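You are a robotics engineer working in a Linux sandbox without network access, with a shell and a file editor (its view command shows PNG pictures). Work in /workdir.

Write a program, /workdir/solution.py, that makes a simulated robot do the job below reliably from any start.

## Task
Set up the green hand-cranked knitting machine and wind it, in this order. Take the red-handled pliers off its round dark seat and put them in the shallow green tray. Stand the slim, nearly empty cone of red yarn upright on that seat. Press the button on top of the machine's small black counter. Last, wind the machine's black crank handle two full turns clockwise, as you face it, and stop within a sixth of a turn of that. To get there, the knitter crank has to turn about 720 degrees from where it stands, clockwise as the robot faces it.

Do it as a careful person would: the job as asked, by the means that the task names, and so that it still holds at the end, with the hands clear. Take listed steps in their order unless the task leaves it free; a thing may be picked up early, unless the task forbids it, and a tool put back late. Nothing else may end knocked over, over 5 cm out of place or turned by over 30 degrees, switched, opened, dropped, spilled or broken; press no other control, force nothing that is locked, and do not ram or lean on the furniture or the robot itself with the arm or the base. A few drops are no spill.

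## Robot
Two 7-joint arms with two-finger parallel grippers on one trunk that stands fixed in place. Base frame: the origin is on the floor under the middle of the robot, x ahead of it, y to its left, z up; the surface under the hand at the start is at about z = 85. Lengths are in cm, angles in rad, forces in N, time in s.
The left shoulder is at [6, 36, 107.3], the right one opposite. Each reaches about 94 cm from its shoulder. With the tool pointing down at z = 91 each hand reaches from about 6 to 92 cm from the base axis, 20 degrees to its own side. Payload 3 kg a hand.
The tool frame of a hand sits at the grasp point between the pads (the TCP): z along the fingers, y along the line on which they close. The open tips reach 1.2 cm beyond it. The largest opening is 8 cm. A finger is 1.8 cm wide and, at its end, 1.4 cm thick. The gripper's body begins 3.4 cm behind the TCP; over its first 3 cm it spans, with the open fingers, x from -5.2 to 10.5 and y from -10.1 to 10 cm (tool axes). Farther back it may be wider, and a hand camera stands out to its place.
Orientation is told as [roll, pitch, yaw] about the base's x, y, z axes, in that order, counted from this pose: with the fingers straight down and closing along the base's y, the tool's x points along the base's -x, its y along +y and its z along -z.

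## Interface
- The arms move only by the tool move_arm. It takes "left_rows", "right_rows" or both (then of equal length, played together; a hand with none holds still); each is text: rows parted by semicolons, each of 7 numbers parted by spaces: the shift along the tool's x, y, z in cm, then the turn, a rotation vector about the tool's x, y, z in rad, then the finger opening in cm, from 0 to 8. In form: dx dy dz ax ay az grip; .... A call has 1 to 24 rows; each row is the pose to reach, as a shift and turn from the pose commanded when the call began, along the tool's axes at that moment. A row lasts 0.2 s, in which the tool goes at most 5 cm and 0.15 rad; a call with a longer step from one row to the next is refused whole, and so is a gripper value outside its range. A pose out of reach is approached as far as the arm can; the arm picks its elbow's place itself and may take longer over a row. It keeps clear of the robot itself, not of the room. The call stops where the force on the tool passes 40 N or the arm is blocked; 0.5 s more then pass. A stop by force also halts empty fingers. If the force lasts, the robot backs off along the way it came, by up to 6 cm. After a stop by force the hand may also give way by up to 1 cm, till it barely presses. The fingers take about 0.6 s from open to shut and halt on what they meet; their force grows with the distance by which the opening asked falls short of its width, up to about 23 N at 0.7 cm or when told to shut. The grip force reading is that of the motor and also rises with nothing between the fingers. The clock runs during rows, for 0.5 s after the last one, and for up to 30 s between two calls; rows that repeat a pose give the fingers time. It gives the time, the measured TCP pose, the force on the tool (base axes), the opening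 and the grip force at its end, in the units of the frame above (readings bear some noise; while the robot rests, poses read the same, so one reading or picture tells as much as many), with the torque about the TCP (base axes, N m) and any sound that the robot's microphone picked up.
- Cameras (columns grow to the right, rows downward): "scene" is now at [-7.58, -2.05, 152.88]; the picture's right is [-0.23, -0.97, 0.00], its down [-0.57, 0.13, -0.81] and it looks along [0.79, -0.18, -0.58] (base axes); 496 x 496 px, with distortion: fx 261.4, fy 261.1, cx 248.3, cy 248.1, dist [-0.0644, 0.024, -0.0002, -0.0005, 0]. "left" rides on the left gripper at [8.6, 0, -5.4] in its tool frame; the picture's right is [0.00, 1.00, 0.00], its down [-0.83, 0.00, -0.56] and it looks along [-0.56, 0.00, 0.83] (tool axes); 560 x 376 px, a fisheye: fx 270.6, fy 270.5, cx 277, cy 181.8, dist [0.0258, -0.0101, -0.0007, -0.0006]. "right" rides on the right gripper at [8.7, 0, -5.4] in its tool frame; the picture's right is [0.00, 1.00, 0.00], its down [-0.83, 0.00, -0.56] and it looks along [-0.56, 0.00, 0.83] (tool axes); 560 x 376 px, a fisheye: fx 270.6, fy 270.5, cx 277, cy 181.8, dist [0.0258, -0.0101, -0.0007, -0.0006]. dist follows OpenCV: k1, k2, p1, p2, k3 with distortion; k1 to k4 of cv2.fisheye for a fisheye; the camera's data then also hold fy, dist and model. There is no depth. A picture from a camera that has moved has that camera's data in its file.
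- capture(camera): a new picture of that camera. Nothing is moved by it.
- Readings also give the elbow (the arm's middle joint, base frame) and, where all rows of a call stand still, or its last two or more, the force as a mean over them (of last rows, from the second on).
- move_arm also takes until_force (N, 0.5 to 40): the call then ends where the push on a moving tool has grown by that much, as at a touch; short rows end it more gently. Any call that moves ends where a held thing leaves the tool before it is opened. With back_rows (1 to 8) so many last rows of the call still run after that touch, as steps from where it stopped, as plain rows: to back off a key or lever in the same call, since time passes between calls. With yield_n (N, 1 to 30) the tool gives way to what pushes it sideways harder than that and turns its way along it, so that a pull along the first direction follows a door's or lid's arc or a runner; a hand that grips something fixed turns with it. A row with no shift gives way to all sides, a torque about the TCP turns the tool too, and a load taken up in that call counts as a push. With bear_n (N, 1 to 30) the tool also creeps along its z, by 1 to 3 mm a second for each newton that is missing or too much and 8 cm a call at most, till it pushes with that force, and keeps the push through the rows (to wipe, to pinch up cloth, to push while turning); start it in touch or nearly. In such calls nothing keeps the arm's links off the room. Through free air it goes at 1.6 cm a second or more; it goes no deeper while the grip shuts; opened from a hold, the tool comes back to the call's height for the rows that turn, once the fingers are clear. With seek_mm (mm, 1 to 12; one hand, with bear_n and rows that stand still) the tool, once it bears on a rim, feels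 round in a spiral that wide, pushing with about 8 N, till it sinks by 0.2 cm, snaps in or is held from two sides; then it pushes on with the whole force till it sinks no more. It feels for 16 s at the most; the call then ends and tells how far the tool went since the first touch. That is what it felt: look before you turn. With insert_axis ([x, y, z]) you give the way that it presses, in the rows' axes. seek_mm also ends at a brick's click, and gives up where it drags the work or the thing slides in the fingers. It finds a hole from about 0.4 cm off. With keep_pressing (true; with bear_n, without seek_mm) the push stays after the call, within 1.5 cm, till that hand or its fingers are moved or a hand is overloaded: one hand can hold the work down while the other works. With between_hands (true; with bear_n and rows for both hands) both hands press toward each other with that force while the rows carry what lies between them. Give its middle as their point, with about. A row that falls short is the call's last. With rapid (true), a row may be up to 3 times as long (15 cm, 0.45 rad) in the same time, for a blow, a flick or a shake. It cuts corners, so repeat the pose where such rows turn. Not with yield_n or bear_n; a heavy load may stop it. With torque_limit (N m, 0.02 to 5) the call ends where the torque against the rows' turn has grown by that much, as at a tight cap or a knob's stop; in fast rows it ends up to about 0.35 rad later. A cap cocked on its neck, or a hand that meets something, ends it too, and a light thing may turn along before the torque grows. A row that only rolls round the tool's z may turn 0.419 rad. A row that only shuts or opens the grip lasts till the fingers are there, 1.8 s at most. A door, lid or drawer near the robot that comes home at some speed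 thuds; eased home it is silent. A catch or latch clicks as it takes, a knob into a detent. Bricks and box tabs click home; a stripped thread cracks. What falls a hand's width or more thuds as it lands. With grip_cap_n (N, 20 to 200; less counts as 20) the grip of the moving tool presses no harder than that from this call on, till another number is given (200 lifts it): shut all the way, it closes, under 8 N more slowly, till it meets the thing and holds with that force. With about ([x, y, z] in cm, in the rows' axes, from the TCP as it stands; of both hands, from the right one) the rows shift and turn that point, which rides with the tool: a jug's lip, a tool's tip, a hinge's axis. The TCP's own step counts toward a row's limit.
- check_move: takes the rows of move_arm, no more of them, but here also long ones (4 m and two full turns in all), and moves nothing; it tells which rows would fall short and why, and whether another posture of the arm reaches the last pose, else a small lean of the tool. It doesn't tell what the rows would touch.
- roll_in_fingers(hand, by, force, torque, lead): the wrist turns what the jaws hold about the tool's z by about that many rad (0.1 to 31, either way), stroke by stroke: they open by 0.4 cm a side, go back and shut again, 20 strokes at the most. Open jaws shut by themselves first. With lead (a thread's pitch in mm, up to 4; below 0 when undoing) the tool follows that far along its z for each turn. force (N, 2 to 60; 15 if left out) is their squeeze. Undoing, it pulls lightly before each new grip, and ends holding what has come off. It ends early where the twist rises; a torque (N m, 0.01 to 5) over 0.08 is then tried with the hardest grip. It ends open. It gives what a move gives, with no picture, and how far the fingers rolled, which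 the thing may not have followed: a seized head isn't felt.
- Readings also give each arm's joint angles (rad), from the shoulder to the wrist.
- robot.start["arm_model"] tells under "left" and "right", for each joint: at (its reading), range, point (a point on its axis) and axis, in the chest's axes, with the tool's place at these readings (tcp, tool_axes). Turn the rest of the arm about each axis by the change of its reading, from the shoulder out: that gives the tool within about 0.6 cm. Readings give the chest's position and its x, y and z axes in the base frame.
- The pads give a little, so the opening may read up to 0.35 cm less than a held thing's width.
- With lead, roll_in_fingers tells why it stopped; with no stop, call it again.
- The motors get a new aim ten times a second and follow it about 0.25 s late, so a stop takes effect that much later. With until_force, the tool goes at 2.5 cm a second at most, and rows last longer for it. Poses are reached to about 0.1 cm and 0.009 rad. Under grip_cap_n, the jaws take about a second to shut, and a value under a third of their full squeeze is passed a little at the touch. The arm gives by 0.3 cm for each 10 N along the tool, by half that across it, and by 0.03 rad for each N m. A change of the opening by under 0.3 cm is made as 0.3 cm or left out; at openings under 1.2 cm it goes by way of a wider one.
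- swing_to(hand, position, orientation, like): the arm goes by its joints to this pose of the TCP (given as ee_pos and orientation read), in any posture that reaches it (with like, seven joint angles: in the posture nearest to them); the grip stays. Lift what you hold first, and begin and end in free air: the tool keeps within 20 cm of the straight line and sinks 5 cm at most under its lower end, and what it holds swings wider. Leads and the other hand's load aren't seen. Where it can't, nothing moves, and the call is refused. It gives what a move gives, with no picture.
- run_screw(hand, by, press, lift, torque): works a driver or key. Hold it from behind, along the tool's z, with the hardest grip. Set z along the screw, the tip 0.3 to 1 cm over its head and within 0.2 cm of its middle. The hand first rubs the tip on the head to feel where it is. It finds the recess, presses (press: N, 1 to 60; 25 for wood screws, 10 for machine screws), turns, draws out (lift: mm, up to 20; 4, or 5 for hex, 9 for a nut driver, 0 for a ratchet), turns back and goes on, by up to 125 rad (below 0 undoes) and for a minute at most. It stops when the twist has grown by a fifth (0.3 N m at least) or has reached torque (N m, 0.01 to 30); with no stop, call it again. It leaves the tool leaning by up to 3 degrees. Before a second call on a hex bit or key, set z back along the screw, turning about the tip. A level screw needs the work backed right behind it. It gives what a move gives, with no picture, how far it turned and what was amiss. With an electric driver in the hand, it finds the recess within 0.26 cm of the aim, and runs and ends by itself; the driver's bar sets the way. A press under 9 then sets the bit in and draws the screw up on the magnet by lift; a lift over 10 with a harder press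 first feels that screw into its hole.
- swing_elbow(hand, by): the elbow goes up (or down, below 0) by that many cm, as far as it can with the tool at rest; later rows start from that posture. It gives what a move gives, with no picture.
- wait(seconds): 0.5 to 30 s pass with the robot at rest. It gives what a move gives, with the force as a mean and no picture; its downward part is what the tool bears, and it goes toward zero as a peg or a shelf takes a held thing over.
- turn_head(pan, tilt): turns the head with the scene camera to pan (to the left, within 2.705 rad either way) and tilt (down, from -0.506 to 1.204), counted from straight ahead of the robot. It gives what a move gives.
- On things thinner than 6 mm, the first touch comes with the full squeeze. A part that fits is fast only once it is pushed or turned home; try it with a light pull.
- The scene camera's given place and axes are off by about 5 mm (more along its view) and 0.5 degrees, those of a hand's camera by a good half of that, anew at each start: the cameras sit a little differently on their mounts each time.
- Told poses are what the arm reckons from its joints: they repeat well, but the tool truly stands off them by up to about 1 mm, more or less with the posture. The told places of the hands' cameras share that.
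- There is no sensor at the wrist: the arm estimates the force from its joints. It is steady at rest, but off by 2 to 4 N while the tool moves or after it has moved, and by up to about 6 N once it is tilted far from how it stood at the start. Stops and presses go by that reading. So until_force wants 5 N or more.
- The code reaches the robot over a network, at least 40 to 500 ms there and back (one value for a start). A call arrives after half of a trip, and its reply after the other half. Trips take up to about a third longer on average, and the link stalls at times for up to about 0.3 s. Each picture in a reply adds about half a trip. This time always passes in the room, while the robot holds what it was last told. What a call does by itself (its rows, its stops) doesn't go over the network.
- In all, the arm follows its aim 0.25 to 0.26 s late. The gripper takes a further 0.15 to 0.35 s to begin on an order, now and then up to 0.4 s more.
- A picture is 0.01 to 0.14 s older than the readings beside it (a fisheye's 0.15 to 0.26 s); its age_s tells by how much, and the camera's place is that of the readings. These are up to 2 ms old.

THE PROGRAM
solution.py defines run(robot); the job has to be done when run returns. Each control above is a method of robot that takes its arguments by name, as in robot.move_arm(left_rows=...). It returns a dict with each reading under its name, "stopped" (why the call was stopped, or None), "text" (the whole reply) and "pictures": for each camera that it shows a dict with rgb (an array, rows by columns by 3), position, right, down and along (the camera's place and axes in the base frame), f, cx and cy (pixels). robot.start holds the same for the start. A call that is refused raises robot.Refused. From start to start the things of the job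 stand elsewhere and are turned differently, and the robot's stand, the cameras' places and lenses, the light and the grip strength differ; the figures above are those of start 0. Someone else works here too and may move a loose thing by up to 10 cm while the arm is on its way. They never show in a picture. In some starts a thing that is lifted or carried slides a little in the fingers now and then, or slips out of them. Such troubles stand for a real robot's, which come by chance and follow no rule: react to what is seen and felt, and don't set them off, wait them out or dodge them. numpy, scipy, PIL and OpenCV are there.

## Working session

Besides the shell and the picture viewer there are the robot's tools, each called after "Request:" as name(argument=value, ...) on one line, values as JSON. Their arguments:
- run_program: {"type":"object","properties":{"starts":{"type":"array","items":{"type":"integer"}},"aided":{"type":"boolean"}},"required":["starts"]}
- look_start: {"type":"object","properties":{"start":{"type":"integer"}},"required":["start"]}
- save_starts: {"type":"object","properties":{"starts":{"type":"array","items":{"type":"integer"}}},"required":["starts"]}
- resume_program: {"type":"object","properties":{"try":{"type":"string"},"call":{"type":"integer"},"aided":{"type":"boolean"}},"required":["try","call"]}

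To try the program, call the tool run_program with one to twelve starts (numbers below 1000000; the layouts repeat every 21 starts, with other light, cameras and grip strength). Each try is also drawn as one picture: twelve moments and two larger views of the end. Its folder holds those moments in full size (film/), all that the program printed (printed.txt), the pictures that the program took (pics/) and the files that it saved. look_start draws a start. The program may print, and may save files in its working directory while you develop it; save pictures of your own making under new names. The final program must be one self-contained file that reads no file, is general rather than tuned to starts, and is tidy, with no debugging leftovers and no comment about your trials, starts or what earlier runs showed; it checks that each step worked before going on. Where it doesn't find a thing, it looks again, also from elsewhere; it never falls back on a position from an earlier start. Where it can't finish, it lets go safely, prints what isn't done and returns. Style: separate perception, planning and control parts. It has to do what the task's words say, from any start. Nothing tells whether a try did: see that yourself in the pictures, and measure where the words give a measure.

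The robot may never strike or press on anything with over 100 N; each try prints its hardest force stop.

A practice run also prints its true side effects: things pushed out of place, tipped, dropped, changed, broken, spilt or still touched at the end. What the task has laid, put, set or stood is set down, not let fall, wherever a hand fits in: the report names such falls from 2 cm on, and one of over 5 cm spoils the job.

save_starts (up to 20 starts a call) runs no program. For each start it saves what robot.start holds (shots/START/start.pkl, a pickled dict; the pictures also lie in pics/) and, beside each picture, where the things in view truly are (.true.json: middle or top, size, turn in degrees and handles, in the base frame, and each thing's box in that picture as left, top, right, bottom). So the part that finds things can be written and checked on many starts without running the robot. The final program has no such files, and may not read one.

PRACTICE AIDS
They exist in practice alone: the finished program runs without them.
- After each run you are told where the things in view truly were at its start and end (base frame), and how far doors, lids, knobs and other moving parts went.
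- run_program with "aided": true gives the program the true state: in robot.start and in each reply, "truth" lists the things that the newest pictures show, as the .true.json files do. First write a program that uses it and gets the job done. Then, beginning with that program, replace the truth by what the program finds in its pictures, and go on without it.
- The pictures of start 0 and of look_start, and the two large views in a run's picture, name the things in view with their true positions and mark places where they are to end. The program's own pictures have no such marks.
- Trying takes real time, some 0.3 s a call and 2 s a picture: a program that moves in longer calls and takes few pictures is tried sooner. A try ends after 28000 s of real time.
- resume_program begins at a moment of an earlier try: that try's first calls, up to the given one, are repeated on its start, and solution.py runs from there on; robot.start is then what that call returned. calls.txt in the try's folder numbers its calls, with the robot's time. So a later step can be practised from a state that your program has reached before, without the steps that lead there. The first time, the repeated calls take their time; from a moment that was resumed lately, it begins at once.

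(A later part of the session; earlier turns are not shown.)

```bash
cd /workdir && cat src/c_plan.py
```

```text
# =============================================================================
# Planning: arm kinematics, clearances, and the moves of each step
# =============================================================================

@dataclass
class Scene:
    """What is known of the bench."""
    machine: Pose = None
    tray: Pose = None
    cone: Pose = None
    pliers: Pose = None
    spread: float = 0.0  # of the pliers' handles
    crank: float = 0.0
    snags: tuple = ()    # spheres where the fingers have met something unforeseen


UPPER_ARM, FOREARM, WRIST = np.array([(8.25, 0, 31.6), (-8.25, 0, 38.4), (-8.8, 0, 20.7)])
PARKED = np.array([-0.55, -0.7, 0.0, 2.2, 0.0, 1.64, 0.0])
JOINT_COST = np.array([1.0, 1.0, 0.8, 0.7, 0.6, 0.5, 0.25])
WORK_SPACE = np.array([(6.0, -92.0, 60.0), (130.0, 92.0, 175.0)])  # that the hands do not leave
CAMERA_PLACE = np.array([8.6, 0.0, -5.4])
FINGER_REACH, OPEN = 1.2, 8.0

# Spheres that cover the arm, by link and in its axes, and the gripper, in the tool's axes.
LINK_SPHERES = {
    2: np.vstack([beads((0, 0, 10), (0, 0, 22), 2, 7.0), beads((8.25, -5, 31.6), (8.25, 5, 31.6), 2, 7.0)]),
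    3: beads((-8.25, 0, 9), (-8.25, 0, 21), 3, 6.8),
    4: np.vstack([beads((0, y, -11), (0, y, 0), 3, 5.0) for y in (-7.5, 7.5)] + [(0, 0, 0, 6.0)]),
}
HAND_SPHERES = np.vstack(
    [beads((x, -9.2, -4.3), (x, 9.2, -4.3), 9, 0.9) for x in (-1.2, 1.2)]
    + [beads((0, -8, z), (0, 8, z), 6, 2.4) for z in (-6.0, -9.5)]
    + [beads((0, -6.5, -12.3), (0, 6.5, -12.3), 2, 2.6), beads((0, 0, -13), (0, 0, -25), 4, 5.0),
       beads((-4.8, -1.1, -4.9), (-4.8, 1.1, -4.9), 3, 0.6), (-4.0, 0, -6.8, 1.8),
       (9.0, 0, -6.4, 2.1), (5.5, 0, -8.0, 1.6)])


def finger_spheres(gap):
    shape = [(x, y, 0.85, 0.35) for x in (-0.55, 0.55) for y in (0.35, 1.05)]
    shape += [(0, 0.9, -0.6, 0.9), (0, 1.5, -2.4, 1.1)]
    return np.array([(x, side * (gap / 2 + y), z, r) for x, y, z, r in shape for side in (-1, 1)])


def carried(spheres, places, axes):
    """Spheres given in a moving frame, at each of its places and axes."""
    centres = places[..., None, :] + spheres[:, :3] @ np.swapaxes(axes, -1, -2)
    return np.concatenate([centres, np.broadcast_to(spheres[:, 3:], centres.shape[:-1] + (1,))], -1)


def along(path, spheres):
    return carried(spheres, np.array([pose.p for pose in path]), np.array([pose.R for pose in path]))


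def gap_between(these, those):
    return (cdist(these[:, :3], those[:, :3]) - these[:, 3:] - those[:, 3]).min()


def line(start, end, step=2.5, turn_step=0.11):
    """Evenly spaced poses after start, up to end."""
    twist = rotvec(start.R.T @ end.R)
    count = int(max(1, np.ceil(start.distance(end) / step), np.ceil(np.linalg.norm(twist) / turn_step)))
    return [Pose(start.p + t * (end.p - start.p), start.R @ rotation(t * twist))
            for t in np.arange(1, count + 1) / count]


class Arm:
    """Kinematics of one arm; joint angles may come as arrays of postures."""

    def __init__(self, hand, model, chest):
        self.hand, self.sign = hand, np.sign(model["axis"][0][2])
        self.shoulder = np.array(chest) + model["point"][0]
        self.low, self.high = np.array(model["range"]).T

    def links(self, q):
        """Place and axes of each link; the last is the tool."""
        place, axes, links = np.broadcast_to(self.shoulder, q.shape[:-1] + (3,)), np.eye(3), []
        for joint, offset in enumerate((None, None, None, UPPER_ARM, FOREARM, None, WRIST)):
            if offset is not None:
                place = place + axes @ offset
            axes = axes @ (turn(1, q[..., joint]) if joint % 2 else turn(2, self.sign * q[..., joint]))
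            links.append((place, axes))
        return links

    def tool(self, q):
        return Pose(*self.links(q)[-1])

    def spheres(self, q, extra=None):
        """Spheres that cover the arm, and those given in the tool's axes."""
        links = self.links(q)
        parts = [carried(spheres, *links[i]) for i, spheres in LINK_SPHERES.items()]
        return np.concatenate(parts + ([] if extra is None else [carried(extra, *links[-1])]), -2)

    def slack(self, q):
        """How far the nearest joint is from its limit, or the elbow from being stretched."""
        return np.minimum(np.minimum(q - self.low, self.high - q).min(-1), q[..., 3] - 0.5)

    def postures(self, pose, spacing=0.06):
        """All postures that reach a pose, one set for each of a row of angles of the last joint."""
        q7 = np.arange(self.low[6], self.high[6], spacing)
        hand = pose.R @ turn(2, -self.sign * q7)
        reach = pose.p - hand @ WRIST - self.shoulder
        upper, fore = np.linalg.norm(UPPER_ARM), np.linalg.norm(FOREARM)
        bend = ((reach ** 2).sum(1) - upper ** 2 - fore ** 2) / (2 * upper * fore)
        q4 = np.arccos(UPPER_ARM @ FOREARM / upper / fore) + np.arccos(np.clip(bend, -1, 1))
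        in_fore, in_hand = turn(1, -q4) @ UPPER_ARM + FOREARM, np.einsum("nji,nj->ni", hand, reach)
        pitch = in_fore[:, 2] / np.hypot(in_hand[:, 0], in_hand[:, 2])
        found = []
        for wrist, flip in itertools.product((1, -1), repeat=2):
            q6 = wrist * np.arccos(np.clip(pitch, -1, 1)) - np.arctan2(in_hand[:, 0], in_hand[:, 2])
            roll = bearing(in_fore.T) - bearing(np.einsum("nij,nj->in", turn(1, q6), in_hand))
            m = hand @ turn(1, -q6) @ turn(2, -roll) @ turn(1, -q4)
            q = np.column_stack([self.sign * np.arctan2(flip * m[:, 1, 2], flip * m[:, 0, 2]),
                                 flip * np.arccos(np.clip(m[:, 2, 2], -1, 1)),
                                 self.sign * np.arctan2(flip * m[:, 2, 1], -flip * m[:, 2, 0]),
                                 q4, self.sign * roll, q6, q7])
            middle = (self.low + self.high) / 2
            q = wrap(q - middle) + middle
            found.append(q[(np.abs(bend) < 1) & (np.abs(pitch) < 1) & (self.slack(q) > 0.1)])
        return np.vstack(found)

    def follow(self, q, path):
        """The postures through which the arm goes along a path, and for which starts it keeps up."""
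        trail, good = [q], np.ones(len(q), bool)
        for pose in path:
            for _ in range(3):
                links = self.links(q)
                place, axes = links[-1]
                hinges = [m[..., 1] if i % 2 else self.sign * m[..., 2] for i, (_, m) in enumerate(links)]
                hinges, levers = np.stack(hinges, -1), np.stack([place - p for p, _ in links], -1)
                jacobian = np.concatenate([np.cross(hinges, levers, axis=1) / 100, hinges], 1)
                error = np.hstack([(pose.p - place) / 100, np.cross(axes, pose.R[None], axis=1).sum(-1) / 2])
                square = jacobian @ np.swapaxes(jacobian, 1, 2) + 1e-5 * np.eye(6)
                q = q + (np.swapaxes(jacobian, 1, 2) @ np.linalg.solve(square, error[..., None]))[..., 0]
            good &= (np.abs(error).max(1) < 0.003) & (self.slack(q) > 0.08) & (np.abs(q - trail[-1]).max(1) < 0.4)
            trail.append(q)
            if not good.any():
                break
        return np.array(trail), good


def aimed(heading, tilt, camera_over):
    """Tool axes tilted from straight down toward a heading, the fingers closing level."""
    return turn(2, heading) @ turn(1, -tilt) @ FINGERS_DOWN @ turn(2, np.pi * camera_over)


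def resting(axes, point, level, gap=OPEN):
    """The tool pose whose open fingertips stand about a point, just above a surface."""
    tips = carried(finger_spheres(gap), np.zeros(3), axes)
    x, y, _ = point - 0.7 * axes[:, 2]
    return Pose((x, y, level + 0.2 - (tips[:, 2] - tips[:, 3]).min()), axes)


@dataclass(frozen=True)
class Grip:
    """A way to take a thing. The poses are the tool's, in the thing's own axes."""
    reach: Pose        # where the open fingers go
    hold: Pose         # once they are shut, which may settle the thing between them
    opening: float     # to come with
    release: float     # opening that lets go
    width: float       # of what lies between the shut pads
    shape: np.ndarray  # spheres that cover the held thing, in its own axes
    sag: float = 0.0   # by which it may hang lower than that

    @property
    def rakes(self):
        """Whether the fingers come shut and only draw the thing along."""
        return self.opening == 0

    @property
    def stroke(self):
        """Spheres that cover the fingers on their way from open to shut, in the tool's axes."""
        return np.vstack([finger_spheres(gap) for gap in np.linspace(self.opening, self.width, 4)])

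    @property
    def load(self):
        """The held thing's spheres in the tool's axes."""
        return np.column_stack([self.hold.local(self.shape[:, :3]), self.shape[:, 3]])


class Cargo:
    """A thing to be carried."""
    name: str
    heights: tuple  # over the seat, at which it may be carried
    leeway: float   # by which the hand may stop short of a grip

    def stations(self, tool):
        """The poses at which the hand stops to look on its way to a grip, far ones first."""
        raise NotImplementedError

    def grips(self, scene):
        """(cost, grip) pairs for carrying it."""
        raise NotImplementedError

    def pinches(self, scene, shoulder):
        """(cost, grip) pairs that are good enough for shifting it."""
        raise NotImplementedError

    def pulls(self, scene):
        """Lengths by which it may be shifted."""
        raise NotImplementedError

    def propped(self, scene):
        """Whether it rests on something that it has to be lifted off."""
        return False

    def better_shifted(self, scene, attempt):
        """Whether to shift it first, where it offers only grips in which it may sag."""
        return attempt == 0

    def righting(self, scene):
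        """The turn to give it while it is shifted."""
        return np.eye(3)

    def hardship(self, pose, scene, shoulder, room):
        """How hard it is to take at a pose."""
        raise NotImplementedError

    def goals(self, scene, grip):
        """(cost, pose) pairs at which it is in its place."""
        raise NotImplementedError

    def arrived(self, scene):
        raise NotImplementedError

    def approach(self, tool, step=2.0):
        stops = [*self.stations(tool), tool]
        return stops[:1] + [pose for a, b in zip(stops, stops[1:]) for pose in line(a, b, step)]


class Pliers(Cargo):
    name, heights, leeway = "pliers", (3.0, 5.0, 9.0, 18.0), 0.6
    HANDLES = np.array([(x, side * y, z) for x, y, z, _ in PLIERS_HANDLE for side in (1, -1)])
    # Where they can be gripped, best first: cost, x, and the halves that lie between the pads.
    SITES = ((0.0, 0.2, (1, -1)), (2.0, -2.0, (1, -1)), (4.0, -4.0, (1, -1)),
             *((cost, x, (side,)) for cost, x in ((4.5, -1.0), (5.0, -3.0), (6.5, -5.5)) for side in (1, -1)))
    # Where they can be pinched to shift them: cost, x, the most skew, the opening to come with.
    PINCHES = ((0.0, 4.8, 0.95, OPEN), (0.8, 5.8, 0.95, OPEN), (1.0, 5.4, 0.25, 4.6),
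               (0.0, -0.3, 0.4, OPEN), (0.0, -4.5, 0.35, OPEN), (0.2, -6.5, 0.38, OPEN))
    # Propped up, they are best lifted by the jaws: that holds both halves however they roll in the fingers.
    PROPPED_PINCHES = ((0.0, 6.5, 0.3, OPEN), (1.0, 6.5, 0.2, 4.6), (6.0, -0.3, 0.2, OPEN), (6.0, -4.5, 0.2, OPEN))
    # What the fingers and the hand need beside them for the best grip.
    ELBOW_ROOM = np.array([(0, side * y, z, r) for y, z, r in ((4, 1.7, 0), (8.5, 8, 2.5)) for side in (1, -1)])
    # Points over the ground that they may cover once they are let go and settle.
    FOOTPRINT = np.array(list(itertools.product(np.linspace(-11, 11, 9), np.linspace(-6, 6, 5), [3.0], [0.0])))

    def stations(self, tool):
        return [tool.backed(way).moved(way * Z) for way in (6.0, 2.0)]

    def pulls(self, scene):
        return (22, 17, 13, 9) if self.propped(scene) else (7, 4)

    def propped(self, scene):
        return not is_level(scene.pliers)

    def better_shifted(self, scene, attempt):
        """Propped pliers hardly are: pinched at one end, they may hook what they lie on with the other."""
        return attempt % 4 == 3 if self.propped(scene) else attempt == 0

    @staticmethod
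    def section(x, side, spread):
        """The sphere that covers one half at some place along it."""
        if x > PLIERS_HEAD[0][0]:
            radius = np.interp(x, *zip(*PLIERS_HEAD)) / 2
            y = -radius
        else:
            xs, ys, _, radii = np.array(PLIERS_HANDLE[::-1]).T
            y, radius = np.interp(x, xs, ys), np.interp(x, xs, radii)
        return np.array([*pliers_half(side, spread)((x, side * y, 0)), radius])

    def shape(self, spread):
        places = [*np.linspace(-8.05, 0.9, 10), *np.linspace(2.3, 8.2, 8)]
        return np.array([self.section(x, side, spread) for x in places for side in (1, -1)])

    def grips(self, scene):
        """From above, across both halves, which shuts the pliers, or across one handle."""
        pliers = scene.pliers
        unrolled = turn(2, pliers.yaw) @ turn(1, -np.arcsin(pliers.R[2, 0]))
        for site_cost, x, sides in self.SITES:
            shuts = len(sides) == 2
            spread = 0.0 if shuts else scene.spread
            lying, held = (np.array([self.section(x, side, s) for side in sides]) for s in (scene.spread, spread))
            span, width = (np.ptp(spheres[:, 1]) + 2 * spheres[0, 3] for spheres in (lying, held))
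            site, contacts, shape = held[:, :3].mean(0), pliers(lying[:, :3]), self.shape(spread)
            frame = Pose((*contacts.mean(0)[:2], contacts[:, 2].min()), unrolled) * Pose(-site)
            depths, sag = [PLIERS_RISE], 2.0 * (abs(x) > 1) if shuts else 6.0
            if self.propped(scene):
                depths, sag = (1.8, 1.3, 0.9, 0.5), min(4 + 2 * abs(x) + 2 * (not shuts), 12)
                if shuts:  # between the pads, leaning pliers tend to roll on edge
                    site_cost += 14 * max(abs(pliers.R[2, 1]) - 0.2, 0) + 0.8 * abs(x)
            openings = [opening for opening in (span + 3.2, span + 1.3) if opening < OPEN + 2]
            for depth, opening, pitch, roll, over in itertools.product(
                    depths, np.minimum(openings, OPEN), np.radians(np.arange(-36, 37, 6)),
                    np.radians([0, -4, 4]), (True, False)):
                hold = resting(turn(0, roll) @ aimed(0, pitch, over), site, -depth, opening)
                cost = 2.5 * abs(pitch) + 20 * abs(roll) + 0.8 * (opening < span + 2) + 1.5 * (depths[0] - depth) ** 2
                yield site_cost + cost, Grip(pliers.inverse() * frame * hold, hold, opening,
                                             min(opening, width + 1.5), width, shape, sag)

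    def pinches(self, scene, shoulder):
        """Also askew and far from their middle; the fingers turn the pliers as they shut."""
        pliers, shape, propped = scene.pliers, self.shape(0.0), self.propped(scene)
        for (site_cost, site, most_skew, opening), share, half_turn, pitch, roll, over in itertools.product(
< truncated lines 303-574 >
...f.arm.low + 0.15, self.arm.high - 0.15)))
            options += sorted(batch, key=lambda v: (np.abs(np.diff([start, *v, goal], axis=0)) @ JOINT_COST).sum())
        for vias in options:
            stops = [start, *vias, goal]
            if (margin(np.array(stops))[1:-1] > wanted).all() and all(free(a, b) for a, b in zip(stops, stops[1:])):
                return stops[1:]
        return None

    def viewpoints(self, target, distance):
        """(cost, posture) pairs from which the hand's camera has a free view of a point, best first."""
        room, found = self.room(), []
        for side, slant, over in itertools.product((0, -0.6, 0.6, -1.3, 1.3), (0.2, 0.45, 0.7, 0.95), (True, False)):
            sight = turn(2, self.outward(target) + side) @ turn(1, -slant) @ -Z
            axes = aimed(self.outward(target) + side, slant + (0.72 if over else -0.72), over)
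            eye = target - distance * sight
            pose = Pose(eye - axes @ CAMERA_PLACE, axes)
            if (self.hand_fits(room, [pose], OPEN, 5, 5)
                    and room.clearance(beads(eye, target - 11 * sight, 8, 3.5)) > 0
                    and (start := self.best_start(room, [pose]))):
                found.append((start[0] + 1.5 * slant + 0.4 * abs(side), start[1]))
        return sorted(found, key=lambda option: option[0])

    def visit(self, cargo, tool, gap, room, spare=0.05):
        """Cost and posture for coming at a tool pose from its standoff, or None."""
        path = cargo.approach(tool)
        if not len(self.arm.postures(tool)) or not self.hand_fits(room, path, gap, fingers=spare):
            return None
        return self.best_start(room, path)

    def carries(self, cargo, grip, start, end):
        """Ways to carry a thing from one tool pose to another, low and short ones first.

        Each is three legs: up, across, down. Ways that pass the standing cone closely come last.
        """
        room, cone = self.room(cargo.name), self.scene.cone
        load = np.vstack([grip.load, finger_spheres(grip.release)])
        rising = start.R @ end.R.T @ Z
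        righting = unit(np.cross(rising, Z)) * np.arccos(np.clip(rising[2], -1, 1))
        spin = rotvec(end.R @ (rotation(righting) @ start.R).T)[2]
        middle = (start.p + end.p) / 2
        inward = unit((self.arm.shoulder - middle) * (1, 1, 0))
        vias = [middle] + [middle + reach * turn(2, angle) @ inward
                           for reach in (8, 16, 26) for angle in np.arange(0, 6.2, np.pi / 4)]
        options = []
        for via, angle in itertools.product(vias, (spin, spin - np.copysign(2 * np.pi, spin))):
            if abs(angle) > 4.4:
                continue
            length = np.linalg.norm(via - start.p) + np.linalg.norm(end.p - via)
            shares = np.linspace(0, 1, int(max(length / 2.0, (abs(angle) + np.linalg.norm(righting)) / 0.09)) + 2)
            axes = turn(2, shares * angle) @ rotation(shares[:, None] * righting) @ start.R
            bend = (0, np.clip(np.linalg.norm(via - start.p) / max(length, 1e-3), 0.01, 0.99), 1)
            places = np.column_stack([np.interp(shares, bend, c) for c in zip(start.p, via, end.p)])
            hanging = carried(load, np.zeros_like(places), axes)
            places[:, 2] = room.floor + SEAT_TOP + grip.sag - (hanging[..., 2] - hanging[..., 3]).min(1)
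            swept = carried(np.vstack([load, HAND_SPHERES]), places, axes)
            berth = np.inf if cargo is CONE else np.hypot(*(swept[..., :2] - cone(8 * Z)[:2]).T).min()
            options += [(length + 6 * height + 10 * abs(angle) + 4 * np.clip(10 - berth, 0, 5),
                         places + height * Z, axes) for height in cargo.heights]
        for _, places, axes in sorted(options, key=lambda option: option[0]):
            if (room.clearance(carried(load, places, axes)).min() < 1.0
                    or room.clearance(carried(HAND_SPHERES, places, axes)).min() < 1.5):
                continue
            across = [Pose(p, R) for p, R in zip(places, axes)]
            up, down = line(start, across[0], 1.5), line(across[-1], end, 1.5)
            if room.clearance(along(up + down, HAND_SPHERES)).min() > 0.2:
                yield up, across[1:], down

    def landings(self, cargo, grip, start):
        """(cost, tool pose, posture) in which a grip can set a thing down at one of its goals, best first."""
        room, found = self.room(cargo.name), []
        for cost, goal in cargo.goals(self.scene, grip):
            tool = goal * grip.hold
            if visit := self.visit(cargo, tool, grip.release, room):
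                found.append((cost + visit[0] + 0.3 * start.angle(tool), tool, visit[1]))
        return sorted(found, key=lambda landing: landing[0])

    def picks(self, cargo, spare, count=25):
        """The best (cost, posture, grip) for taking a thing; room beside the fingers counts."""
        pose, room, free_room, found = getattr(self.scene, cargo.name), self.room(), self.room(cargo.name), []
        costs, grips = zip(*cargo.grips(self.scene))
        fingers = np.vstack([along([pose * grip.reach], finger_spheres(grip.opening)) for grip in grips])
        costs = np.array(costs) + 8 * np.maximum(0.75 - room.clearance(fingers + (0, 0, 0.6, 0)), 0)
        costs[room.clearance(fingers) < spare] = np.inf
        for i in np.argsort(costs):
            if np.isinf(costs[i]) or (len(found) >= count and costs[i] > min(pick[0] for pick in found)):
                break
            grip, tool = grips[i], pose * grips[i].reach
            if (free_room.clearance(along([tool], grip.stroke))[0] > spare
                    and (visit := self.visit(cargo, tool, grip.opening, room, spare))):
                found.append((costs[i] + visit[0], visit[1], grip))
        return sorted(found, key=lambda pick: pick[0])[:count]

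    def transfer(self, cargo, spare=0.05):
        """The best pick from which a thing can be brought to a goal: (cost, posture, grip), or None.

        The fingers keep some room to spare; with less than none they may brush what lies beside it.
        """
        pose, free_room = getattr(self.scene, cargo.name), self.room(cargo.name)
        by_swing, tries = None, 0
        for cost, posture, grip in self.picks(cargo, spare):
            tool = pose * grip.reach
            for end_cost, end, _ in self.landings(cargo, grip, tool)[:4]:
                by_swing = by_swing or (cost + end_cost + 5, posture, grip)
                for up, across, down in itertools.islice(self.carries(cargo, grip, tool, end), 0, 12, 4):
                    if start := self.best_start(free_room, cargo.approach(tool) + up + across + down):
                        return cost + end_cost, start[1], grip
                    tries += 1
            if tries > 40:
                break
        return by_swing

    def delivery(self, cargo, grip, start):
        """The way from the present pose to a goal with the thing in hand, as its three legs, or None."""
        for _, end, _ in self.landings(cargo, grip, start)[:8]:
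            for up, across, down in itertools.islice(self.carries(cargo, grip, start, end), 16):
                if self.can_follow(up + across + down, cargo.name):
                    return up, across, down
        return None

    def shift(self, cargo):
        """Move a thing to where it can be picked: (cost, posture, grip, path in the tool's axes), or None.

        It is slid there, unless it is propped up on something; then it is lifted.
        """
        pose, room, free_room = getattr(self.scene, cargo.name), self.room(), self.room(cargo.name)
        pinches = cargo.pinches(self.scene, self.arm.shoulder)
        for cost, grip in sorted(pinches, key=lambda option: option[0] + self.variety * self.random.random()):
            pinch, load = pose * grip.reach, grip.load
            play = gap_between(replace(grip, hold=grip.reach).load, finger_spheres(grip.opening))
            if (gap_between(load, HAND_SPHERES) < 0.15 or (play < 0.3 and not grip.rakes)
                    or not self.hand_fits(room, [pinch], grip.opening)
                    or free_room.clearance(along([pinch], grip.stroke))[0] < 0 or not len(self.arm.postures(pinch))):
                continue
            approach = cargo.approach(pinch, 1.0)
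            if not self.hand_fits(room, approach, grip.opening) or not self.best_start(free_room, approach):
                continue
            lift = (TRAY_RIM + 1.5 + grip.sag) * cargo.propped(self.scene) * Z
            for end in self.shift_ends(cargo, pinch, grip, free_room):
                up = line(pinch, pinch.moved(lift), 1.0) if lift.any() else []
                way = up + line(pinch.moved(lift), end.moved(lift), 1.0, 0.06)
                whole = [pinch, *way, end.moved(0.4 * lift)]
                gaps = free_room.clearance(along(whole, load) + (0, 0, 1.5, 0.5))
                if (gaps.min() > min(gaps[0] - 0.1, 0.3) and self.hand_fits(free_room, whole, grip.opening)
                        and (start := self.best_start(free_room, approach + way))):
                    return cost + start[0], start[1], grip, [pinch.inverse() * pose for pose in way]
        return None

    def shift_ends(self, cargo, pinch, grip, room):
        """Tool poses that leave a pinched thing clearly easier to take, and well on the bench, best first."""
        def hardship(tool):
            pose = tool * grip.hold.inverse()
            overhang = FRONT_STRIP_X - self.scene.machine.local(pose(grip.shape[:, :3]))[:, 0].min()
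            return cargo.hardship(pose, self.scene, self.arm.shoulder, room) + 0.5 * max(overhang, 0)

        if grip.rakes:
            return [pinch.moved(-pull * turn(2, bearing(pinch.R[:, 2]) + swerve) @ X)
                    for pull in (12, 9, 6.5, 4) for swerve in (0, -0.25, 0.25, -0.5, 0.5)]
        axes = cargo.righting(self.scene) @ pinch.R
        ends = [Pose(pinch.p - pull * turn(2, self.outward(pinch.p) + swerve) @ X, turn(2, twist) @ axes)
                for pull in cargo.pulls(self.scene) for swerve in np.arange(-3, 3.1, 0.5)
                for twist in (0, 0.35, -0.35, 0.7, -0.7)]
        bar = hardship(pinch) - 1
        options = [(hardship(end) + 0.5 * end.angle(pinch), end) for end in ends]
        return [end for cost, end in sorted(options, key=lambda option: option[0]) if cost < bar][:40]

    def press(self, button):
        """The shut fingers over the button: (cost, posture, pose with their tip on it), or None."""
        room, options = self.room("button"), []
        for heading, pitch, over in itertools.product(np.arange(-3, 3.2, 0.5), (0, 0.15, 0.3, 0.45), (True, False)):
            axes = aimed(self.outward(button) + heading, pitch, over)
            low_edge = -np.sign(axes[2, 0]) * min(4 * pitch, 0.7)
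            tool = Pose(button - axes @ (low_edge, 0, FINGER_REACH), axes)
            path = [tool.moved(9 * Z), *line(tool.moved(9 * Z), tool)]
            spare = room.clearance(along(path, HAND_SPHERES)).min()
            if spare > 1.5 and (start := self.best_start(room, path)):
                options.append((start[0] + 4 * pitch + 0.5 * max(3.5 - spare, 0), start[1], tool))
        return min(options, key=lambda option: option[0], default=None)

    def winding(self, angle, span):
        """How to hold the hand for winding on from an angle: (cost, posture, fork), or None."""
        room, options = self.room("crank"), []
        holds = [(3 * abs(droop - 0.3) + 3 * abs(swivel), droop, swivel)
                 for droop in (0.2, 0.35, 0.5, 0.62) for swivel in (0, -0.2, 0.2, -0.4, 0.4)]
        for cost, droop, swivel in sorted(holds):
            if options and min(option[0] for option in options) < cost + 1.5:
                break
            fork = Fork(self.scene.machine, droop, swivel)
            path = [fork.waiting(angle), *fork.entry(angle)]
            for start, end in fork.strokes(angle, angle + span):
                path += fork.reset(path[-1], start, end) + fork.stroke(start, end)
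            path += fork.exit(path[-1])
            if self.hand_fits(room, path, Fork.GAP, 1.3, 1.3) and (start := self.best_start(room, path)):
                options.append((cost + start[0], start[1], fork))
        return min(options, key=lambda option: option[0], default=None)


@dataclass(frozen=True)
class Fork:
    """The open fingers round the crank's handle.

    The handle does not spin on its pin, so it is held loosely and the hand rolls with it, one pad
    always pushing square on. Twice a turn, with the handle at one side, the hand rolls back.
    """
    machine: Pose
    droop: float
    swivel: float
    GAP, DEPTH = 6.0, 1.7

    def at(self, angle, roll=0.0):
        """The tool centred on the handle."""
        axes = aimed(self.swivel, np.pi / 2 - self.droop, True) @ turn(2, roll)
        return self.machine * Pose(handle_point(angle, HANDLE_END + self.DEPTH), axes)

    def pushing(self, angle, roll):
        """The tool with its trailing pad against the handle."""
        tool = self.at(angle, roll)
        ahead = tool.R[:, 1] * np.sign(tool.R[:, 1] @ self.machine.R @ (0, np.cos(angle), np.sin(angle)))
        slope = ahead @ self.machine.R[:, 0]
        upright_share = np.sqrt(1 - slope ** 2)
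        bulk = max(self.DEPTH * slope + HANDLE_RADIUS * upright_share,
                   (HANDLE_RADIUS - FINGER_REACH * slope) / upright_share)
        return tool.moved((self.GAP / 2 - bulk) * ahead)

    def waiting(self, angle):
        return self.at(angle).moved(self.machine.R @ (-5.5, 0, 3))

    def entry(self, angle):
        return line(self.waiting(angle), self.at(angle), 1.0)

    def exit(self, tool):
        angle = crank_angle(self.machine.local(tool.p))
        return line(tool, self.at(angle)) + line(self.at(angle), self.waiting(angle))

    @staticmethod
    def strokes(angle, goal):
        sides = np.pi * (np.arange(np.floor(angle / np.pi), goal / np.pi + 1) + 0.5)
        stops = [angle, *sides[(sides > angle + 0.4) & (sides < goal - 0.4)], goal]
        return list(zip(stops, stops[1:]))

    @staticmethod
    def level_angle(start, end):
        """The angle of a stroke at which the camera is on top."""
        return np.pi * np.round((start + end) / 2 / np.pi)

    def reset(self, tool, start, end):
        """Roll back round the resting handle, to where a stroke begins."""
        level, ready = self.at(start), self.at(start, start - self.level_angle(start, end))
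        return line(tool, level, turn_step=0.13) + line(level, ready, turn_step=0.13)

    def stroke(self, start, end):
        """Push the handle from one angle to another, then centre the fingers on it again."""
        level = self.level_angle(start, end)
        angles = np.linspace(start, end, int((end - start) / 0.11) + 2)
        path = [self.pushing(angle, angle - level) for angle in (start, *angles, end)]
        return path + line(path[-1], self.at(end, end - level), 1.0)
```

```bash
cd /workdir && sed -n 298,580p src/c_plan.py
```

```text
    def pinches(self, scene, shoulder):
        """Also askew and far from their middle; the fingers turn the pliers as they shut."""
        pliers, shape, propped = scene.pliers, self.shape(0.0), self.propped(scene)
        for (site_cost, site, most_skew, opening), share, half_turn, pitch, roll, over in itertools.product(
                self.PROPPED_PINCHES if propped else self.PINCHES, (0, -0.5, 0.5, -0.65, 0.65, -0.8, 0.8, -1, 1),
                (0, np.pi), np.radians([0, 15, 25, 35, 42, 47, 51]), np.radians([0, -3, 3, -6, 6]), (True, False)):
            point, skew = pliers(site * X), share * most_skew
            if abs(wrap(pliers.yaw + skew + half_turn - bearing(point - shoulder))) < (1.3 if pitch else np.pi / 2):
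                level = max(point[2] - PLIERS_RISE - 0.6 * propped, surface_under(point, scene.machine, scene.tray))
                axes = turn(2, pliers.yaw + skew + half_turn) @ turn(0, roll) @ aimed(0, pitch, over)
                pinch = resting(axes, point, level, opening)
                pinched = Pose(point, turn(2, skew) @ pliers.R) * Pose(-site * X)
                _, y, _, radius = self.section(site, 1, 0.0)
                width, sag = 2 * (abs(y) + radius), 6.0 * (propped and site < PLIERS_HEAD[0][0])
                yield (site_cost + 1.5 * share ** 2 + pitch + 100 * roll ** 2,
                       Grip(pliers.inverse() * pinch, pinched.inverse() * pinch,
                            opening, min(opening, width + 1.5 if propped else 6.2), width, shape, sag))
        if not propped and np.hypot(*(pliers.p - shoulder)[:2]) > 82:
            yield from self.rakes(scene, shoulder)

    def rakes(self, scene, shoulder):
        """The shut fingertips hooked behind the nearer handle, for pliers that lie crosswise and barely in reach."""
        pliers, shape = scene.pliers, self.shape(scene.spread)
        side = np.sign(pliers.local(shoulder)[1])
        across = -side * pliers.R[:, 1]
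        for site, bite, skew, pitch in itertools.product(
                (-2.0, -3.5, -5.0), (1.2, 0.9, 0.6, 0.3), (0, -0.2, 0.2, -0.4, 0.4), np.radians(np.arange(25, 56, 5))):
            *handle, radius = self.section(site, side, scene.spread)
            on_handle = Pose(pliers(handle) + 1.1 * abs(skew) * across, aimed(bearing(across) + skew, pitch, True))
            rake = pliers.inverse() * on_handle * Pose((radius + 1.05, 0, bite - FINGER_REACH))
            yield 2.4 - 0.1 * site - bite + pitch + abs(skew), Grip(rake, rake, 0.0, 0.0, 0.0, shape)

    def righting(self, scene):
        """Level lengthwise, and rolled back as far as the hand may lean, so that they settle on the same face."""
        pliers = scene.pliers
        roll = np.arctan2(pliers.R[2, 1], pliers.R[2, 2])
        return turn(2, pliers.yaw) @ turn(0, roll - np.clip(roll, -0.35, 0.35)) @ pliers.R.T

    def hardship(self, pose, scene, shoulder, room):
        remoteness = max(np.hypot(*(pose.p - shoulder)[:2]) - 62, 0)
        askew = abs(wrap(2 * (bearing(pose.p - shoulder) - pose.yaw))) / 2
        astride_seat = max(2.5 - abs(np.hypot(*scene.machine.local(pose(X))[:2]) - SEAT_RADIUS), 0)
        crowding = max(2 - room.clearance(carried(self.ELBOW_ROOM, pose.p, turn(2, pose.yaw))), 0)
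        if self.propped(scene):
            ground = carried(self.FOOTPRINT, np.append(pose.p[:2], room.floor), turn(2, pose.yaw))
            crowding += 10 * np.maximum(3 - room.clearance(ground[:, None]), 0).mean()
        return 0.3 * remoteness + 3 * askew * min(remoteness / 5, 1) + astride_seat + 1.5 * crowding

    def goals(self, scene, grip):
        """On the tray's floor; the more room round them, the cheaper."""
        tips = along([grip.hold], finger_spheres(grip.release))[0]
        height = TRAY_FLOOR + max(PLIERS_RISE, 0.2 - (tips[:, 2] - tips[:, 3]).min())
        for yaw, half_turn in itertools.product(np.radians([0, -18, 18, -27, 27]), (0, np.pi)):
            spheres = carried(grip.shape, np.zeros(3), turn(2, yaw + half_turn))
            low, high = (spheres[:, :2] - spheres[:, 3:]).min(0), (spheres[:, :2] + spheres[:, 3:]).max(0)
            spare = (TRAY_INNER - (high - low) / 2).min()
            if spare > 0.4:
                yield 4 * (1.3 - spare), scene.tray * Pose.flat(*(-(low + high) / 2), height, yaw + half_turn)

    def arrived(self, scene):
        """Within the tray's walls, under its rim, and with neither end caught up on a wall."""
        in_tray = scene.tray.local(scene.pliers(self.shape(scene.spread)[:, :3]))
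        return (np.abs(in_tray) < (*np.add(TRAY_INNER, 0.4), TRAY_RIM - 0.8)).all() and abs(scene.pliers.R[2, 0]) < 0.08


class Cone(Cargo):
    name, heights, leeway = "cone", (2.0, 4.0, 8.0, 14.0), 1.1
    # The tool's tilt from the cone's axis, and how far below the top it can grip at that tilt.
    SITES = ((1.45, 5.0), (1.3, 4.0), (1.1, 2.9), (0.85, 2.1), (1.66, 5.0))
    # Where it can be pinched to shift it: height, the tool's tilts, whether the camera is toward its top.
    PINCHES = ((0.1, (1.9, 2.1, 2.3, 2.5), True), (15.8, (0.45, 0.65, 0.85, 1.1, 1.45), False),
               (15.8, (1.1, 1.45, 1.75, 1.95), True))
    SHAPE = np.vstack([(0, 0, z, cone_radius(z) - 0.1) for z in (4, 6.5, 9, 11.5, 13.5)]
                      + [np.column_stack([rings([(z, r)], count=10), np.full(10, s)])
                         for z, r, s in ((0.8, 2.9, 0.8), (14.8, 1.8, 0.8), (16.9, 1.35, 0.5))])

    def stations(self, tool):
        sideways = np.hypot(*tool.R[:2, 2]) ** 2
        return [tool.backed(back).moved(up * sideways * Z) for back, up in ((10.0, 10.0), (6.5, 1.5))]

    def pulls(self, scene):
        return 11, 6

    @staticmethod
    def headings(cone):
        """The sides of the cone from which the hand may come; a fallen one has its upper side at zero."""
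        if upright(cone):
            return np.arange(0, 6.2, np.pi / 8)
        return 0, -0.12, 0.12, -0.25, 0.25, -0.4, 0.4, -0.55, 0.55, -0.9, 0.9

    def grips(self, scene):
        """On the upper yarn, as deep as the hand allows."""
        short, cameras, openings = (0.0, [True], [OPEN]) if upright(scene.cone) else (0.4, [True, False], [OPEN, 7.0])
        for (tilt, depth), heading, over, opening in itertools.product(
                self.SITES, self.headings(scene.cone), cameras, openings):
            tool = Pose((CONE_HEIGHT - depth) * Z, aimed(heading, tilt, over)).backed(short)
            yield (0.6 * (5 - depth) + 2 * max(tilt - 1.5, 0) + 3 * (not over),
                   Grip(tool, tool, opening, OPEN, 2 * cone_radius(CONE_HEIGHT - max(depth, 2.6)), self.SHAPE))

    def pinches(self, scene, shoulder):
        """At either end."""
        for height, tilts, over in self.PINCHES:
            for tilt, heading in itertools.product(tilts, self.headings(scene.cone)):
                tool = Pose(height * Z, aimed(heading, tilt, over))
                yield (abs(tool.R[0, 1]) + 0.5 * abs(tilt - np.pi / 2),
                       Grip(tool, tool, OPEN, OPEN, 2 * cone_radius(height), self.SHAPE))

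    def hardship(self, pose, scene, shoulder, room):
        site = pose((CONE_HEIGHT - 5) * Z)
        remoteness = max(np.hypot(*(site - shoulder)[:2]) - 62, 0)
        crowding = max(16 - room.clearance(np.array([(*site[:2], room.floor + h, 0) for h in (17, 25)])), 0)
        by_counter = max(10 - np.hypot(*(site - scene.machine(BUTTON))[:2]), 0)
        return 0.3 * remoteness + 0.6 * crowding + 0.6 * by_counter

    def goals(self, scene, grip):
        for yaw in np.arange(0, 6.2, np.pi / 12):
            yield 0.0, scene.machine * Pose.flat(0, 0, SEAT_TOP, yaw)

    def arrived(self, scene):
        return upright(scene.cone) and np.hypot(*scene.machine.local(scene.cone.p)[:2]) < 2.2


PLIERS, CONE = Pliers(), Cone()


class Room:
    """Everything that one arm has to keep clear of, as boxes, upright drums, rods and spheres."""

    def __init__(self, scene, other_arm, without=()):
        m = scene.machine
        self.floor = m.p[2]
        self.boxes = [(m, *PLATE), (m, *GEARBOX), (m, *BOARD), (m, *WINDER),
                      (m, np.array(COUNTER[0]) - 0.2, np.array(COUNTER[1]) + 0.2),
                      (m, (22, -80, 0), (60, 200, 10)),  # the bench's back rail
                      (m, (-45, NEIGHBOUR_Y + 4, 0), (60, 200, 26)), (m, (-18, NEIGHBOUR_Y, 0), (60, 200, 60))]
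        self.drums = [(m((*HEAD_AXIS, 0)), *drum) for drum in HEAD_DRUMS] + [(m.p, 0, SEAT_TOP, SEAT_RADIUS)]
        self.rods = [(m(a), m(b), 1.5) for a, b in zip(MAST, MAST[1:])] + [(*m(WINDER_CRANK), 2.8)]
        self.bodies = [other_arm, *scene.snags]
        if "button" not in without:
            self.drums.append((m(BUTTON * (1, 1, 0)), 0, BUTTON[2], 1.3))
        if "crank" not in without:
            root = m(handle_point(scene.crank, HANDLE_ROOT))
            self.rods += [(m(handle_point(scene.crank, HANDLE_END + 1)), root, 2.0),
                          (root, m((HANDLE_ROOT, *CRANK_AXIS)), 2.0)]
        if scene.tray is not None:
            (a, b), (c, d) = np.array(TRAY_INNER) - 0.1, np.array(TRAY_OUTER) + 0.2
            self.boxes += [(scene.tray, (*low, 0), (*high, TRAY_RIM)) for low, high in
                           (((a, -d), (c, d)), ((-c, -d), (-a, d)), ((-c, b), (c, d)), ((-c, -d), (c, -b)))]
        for name, shape in (("pliers", PLIERS.shape(scene.spread)), ("cone", CONE.SHAPE)):
            if (pose := getattr(scene, name)) and name not in without:
                self.bodies.append(carried(shape, pose.p, pose.R))

    def clearance(self, spheres):
        """The smallest gap between each set of spheres and the room."""
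        shape, points = spheres.shape[:-1], spheres[..., :3].reshape(-1, 3)
        gap = points[:, 2] - self.floor

        def outside(*excess):
            return np.sqrt(sum(np.maximum(e, 0) ** 2 for e in excess)) + np.minimum(np.maximum.reduce(excess), 0)

        for pose, low, high in self.boxes:
            local = pose.local(points)
            gap = np.minimum(gap, outside(*np.maximum(low - local, local - high).T))
        for foot, low, high, radius in self.drums:
            x, y, z = (points - foot).T
            gap = np.minimum(gap, outside(np.hypot(x, y) - radius, np.maximum(low - z, z - high)))
        for a, b, radius in self.rods:
            t = np.clip((points - a) @ (b - a) / ((b - a) @ (b - a)), 0, 1)
            gap = np.minimum(gap, np.linalg.norm(points - a - t[:, None] * (b - a), axis=1) - radius)
        for body in self.bodies:
            near = (np.abs(points - body[:, :3].mean(0)) < np.ptp(body[:, :3], axis=0) + 16).all(1)
            if near.any():
                gap[near] = np.minimum(gap[near], (cdist(points[near], body[:, :3]) - body[:, 3]).min(1))
        return (gap.reshape(shape) - spheres[..., 3]).min(-1)


class Planner:
    """Plans for one arm, from the posture it is in. Later attempts at a step vary their choices."""

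    def __init__(self, arm, posture, scene, other_arm, attempt=0):
        self.arm, self.posture, self.scene, self.other_arm = arm, posture, scene, other_arm
        self.random, self.variety = np.random.default_rng(attempt), 0.3 * attempt

    def room(self, *without):
        return Room(self.scene, self.other_arm, without)

    def outward(self, point):
        return bearing(point - self.arm.shoulder)

    def self_clearance(self, q):
        """Gap between the wrist or hand and the robot's own arm base, upper arm and head post."""
        links = self.arm.links(q)
        ends = carried(np.array([(0, 0, -4, 11), (0, 0, -22, 10)]), *links[-1])
        base = np.hypot(*np.moveaxis(ends[..., :2] - self.arm.shoulder[:2], -1, 0))
        base = np.hypot(base, np.maximum(ends[..., 2] - self.arm.shoulder[2], 0)) - 12
        upper = np.linalg.norm(ends[..., :3] - (links[2][0] + 16 * links[2][1][..., 2])[..., None, :], axis=-1) - 9
        limbs = self.arm.spheres(q, HAND_SPHERES[-12:])
        post = np.hypot(limbs[..., 0] + 8, limbs[..., 1]) - limbs[..., 3] - 10
        return np.minimum((np.minimum(base, upper) - ends[..., 3]).min(-1), post.min(-1))

    def best_start(self, room, path, starts=None, least_gap=2.0):
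        """Cost and posture in which to begin a path so that the arm can follow it freely, or None."""
        if starts is None:
            starts = self.arm.postures(path[0])
            if not len(starts) or not len(self.arm.postures(path[-1])):
                return None
            starts = starts[room.clearance(self.arm.spheres(starts)) > 2]
            starts = starts[np.argsort(self.posture_cost(starts))[:60]]
            starts = starts[::max(1, len(starts) // 20)]
        if not len(starts):
            return None
        trail, good = self.arm.follow(starts, path)
        if not good.any():
            return None
        trail = trail[::-2][::-1, good]
        gap = np.minimum(room.clearance(self.arm.spheres(trail)), self.self_clearance(trail) + least_gap).min(0)
        cost = (self.posture_cost(starts[good]) + 0.3 * np.maximum(7 - gap, 0)
                + 4 * np.maximum(0.4 - self.arm.slack(trail).min(0), 0) + self.variety * self.random.random())
        cost[gap < least_gap] = np.inf
        return (cost.min(), starts[good][cost.argmin()]) if np.isfinite(cost.min()) else None

    def can_follow(self, path, *without):
        """Whether the arm gets along a path from its present posture."""
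        return self.best_start(self.room(*without), path, self.posture[None], 1.0) is not None

    def posture_cost(self, q):
        """Low for postures near the present one with the elbow up."""
        elbow = self.arm.links(q)[3][0][..., 2] - self.arm.shoulder[2]
        return (0.25 * np.abs(q - self.posture) @ JOINT_COST + 0.03 * np.maximum(15 - elbow, 0)
                + 0.3 * np.maximum(np.abs(q[..., [0, 2, 4]]) - 1.3, 0).sum(-1))

    def hand_fits(self, room, path, gap, body=0.3, fingers=0.05):
        return (room.clearance(along(path, HAND_SPHERES)).min() > body
                and room.clearance(along(path, finger_spheres(gap))).min() > fingers)

    def withdrawn(self, q, inward, up):
        """A posture with its hand drawn toward the shoulder and lifted, if the arm can do that."""
        tool = self.arm.tool(q)
        way = up * Z - inward * turn(2, self.outward(tool.p)) @ X
        trail, good = self.arm.follow(q[None], line(tool, tool.moved(way), 4.0))
        return trail[-1, 0] if good[0] else q

    def swing(self, goal, gap, load=None, without=()):
        """Postures that lead to a goal by straight joint moves through free air, or None."""
        room, start = self.room(*without), self.posture
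        extra = np.vstack([HAND_SPHERES, finger_spheres(gap)] + ([] if load is None else [load]))

        def margin(q):
            hand = self.arm.links(q)[-1][0]
            in_bounds = np.minimum(hand - WORK_SPACE[0], WORK_SPACE[1] - hand).min(-1)
            gaps = room.clearance(self.arm.spheres(q, extra)), self.self_clearance(q) + 4, in_bounds
            return np.minimum.reduce(gaps)

        ends = np.array([start, goal])
        wanted = 3.5 - 2 * self.variety
        at_ends = np.minimum(margin(ends) - 0.7, wanted)

        def free(a, b):
            q = np.linspace(a, b, int(np.abs(b - a).max() / 0.04) + 2)
            away = np.abs(q[:, None] - ends).max(-1)
            return (margin(q) > np.minimum((at_ends + 6 * away).min(1), wanted)).all()

        if free(start, goal):
            return [goal]
        options = []
        for inward, up in ((8, 10), (18, 18)):
            near = [self.withdrawn(q, inward, up) for q in ends]
            far = [self.withdrawn(q, 8, 14) for q in near]
            options += [near[1:], near[:1], near, [far[1], near[1]], [near[0], far[0]]]
        for count, spread in ((1, 0.2), (1, 0.5), (2, 0.3), (2, 0.8)):
            batch = []
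            for _ in range(60):
                shares = np.sort(self.random.random(count))[:, None]
                vias = start + shares * (goal - start) + self.random.normal(0, spread, (count, 7))
                vias[:, 1] -= self.random.random(count) * 0.9 * np.sign(vias[:, 1] + 0.8)
                batch.append(list(np.clip(vias, self.arm.low + 0.15, self.arm.high - 0.15)))
            options += sorted(batch, key=lambda v: (np.abs(np.diff([start, *v, goal], axis=0)) @ JOINT_COST).sum())
        for vias in options:
            stops = [start, *vias, goal]
            if (margin(np.array(stops))[1:-1] > wanted).all() and all(free(a, b) for a, b in zip(stops, stops[1:])):
                return stops[1:]
        return None
```

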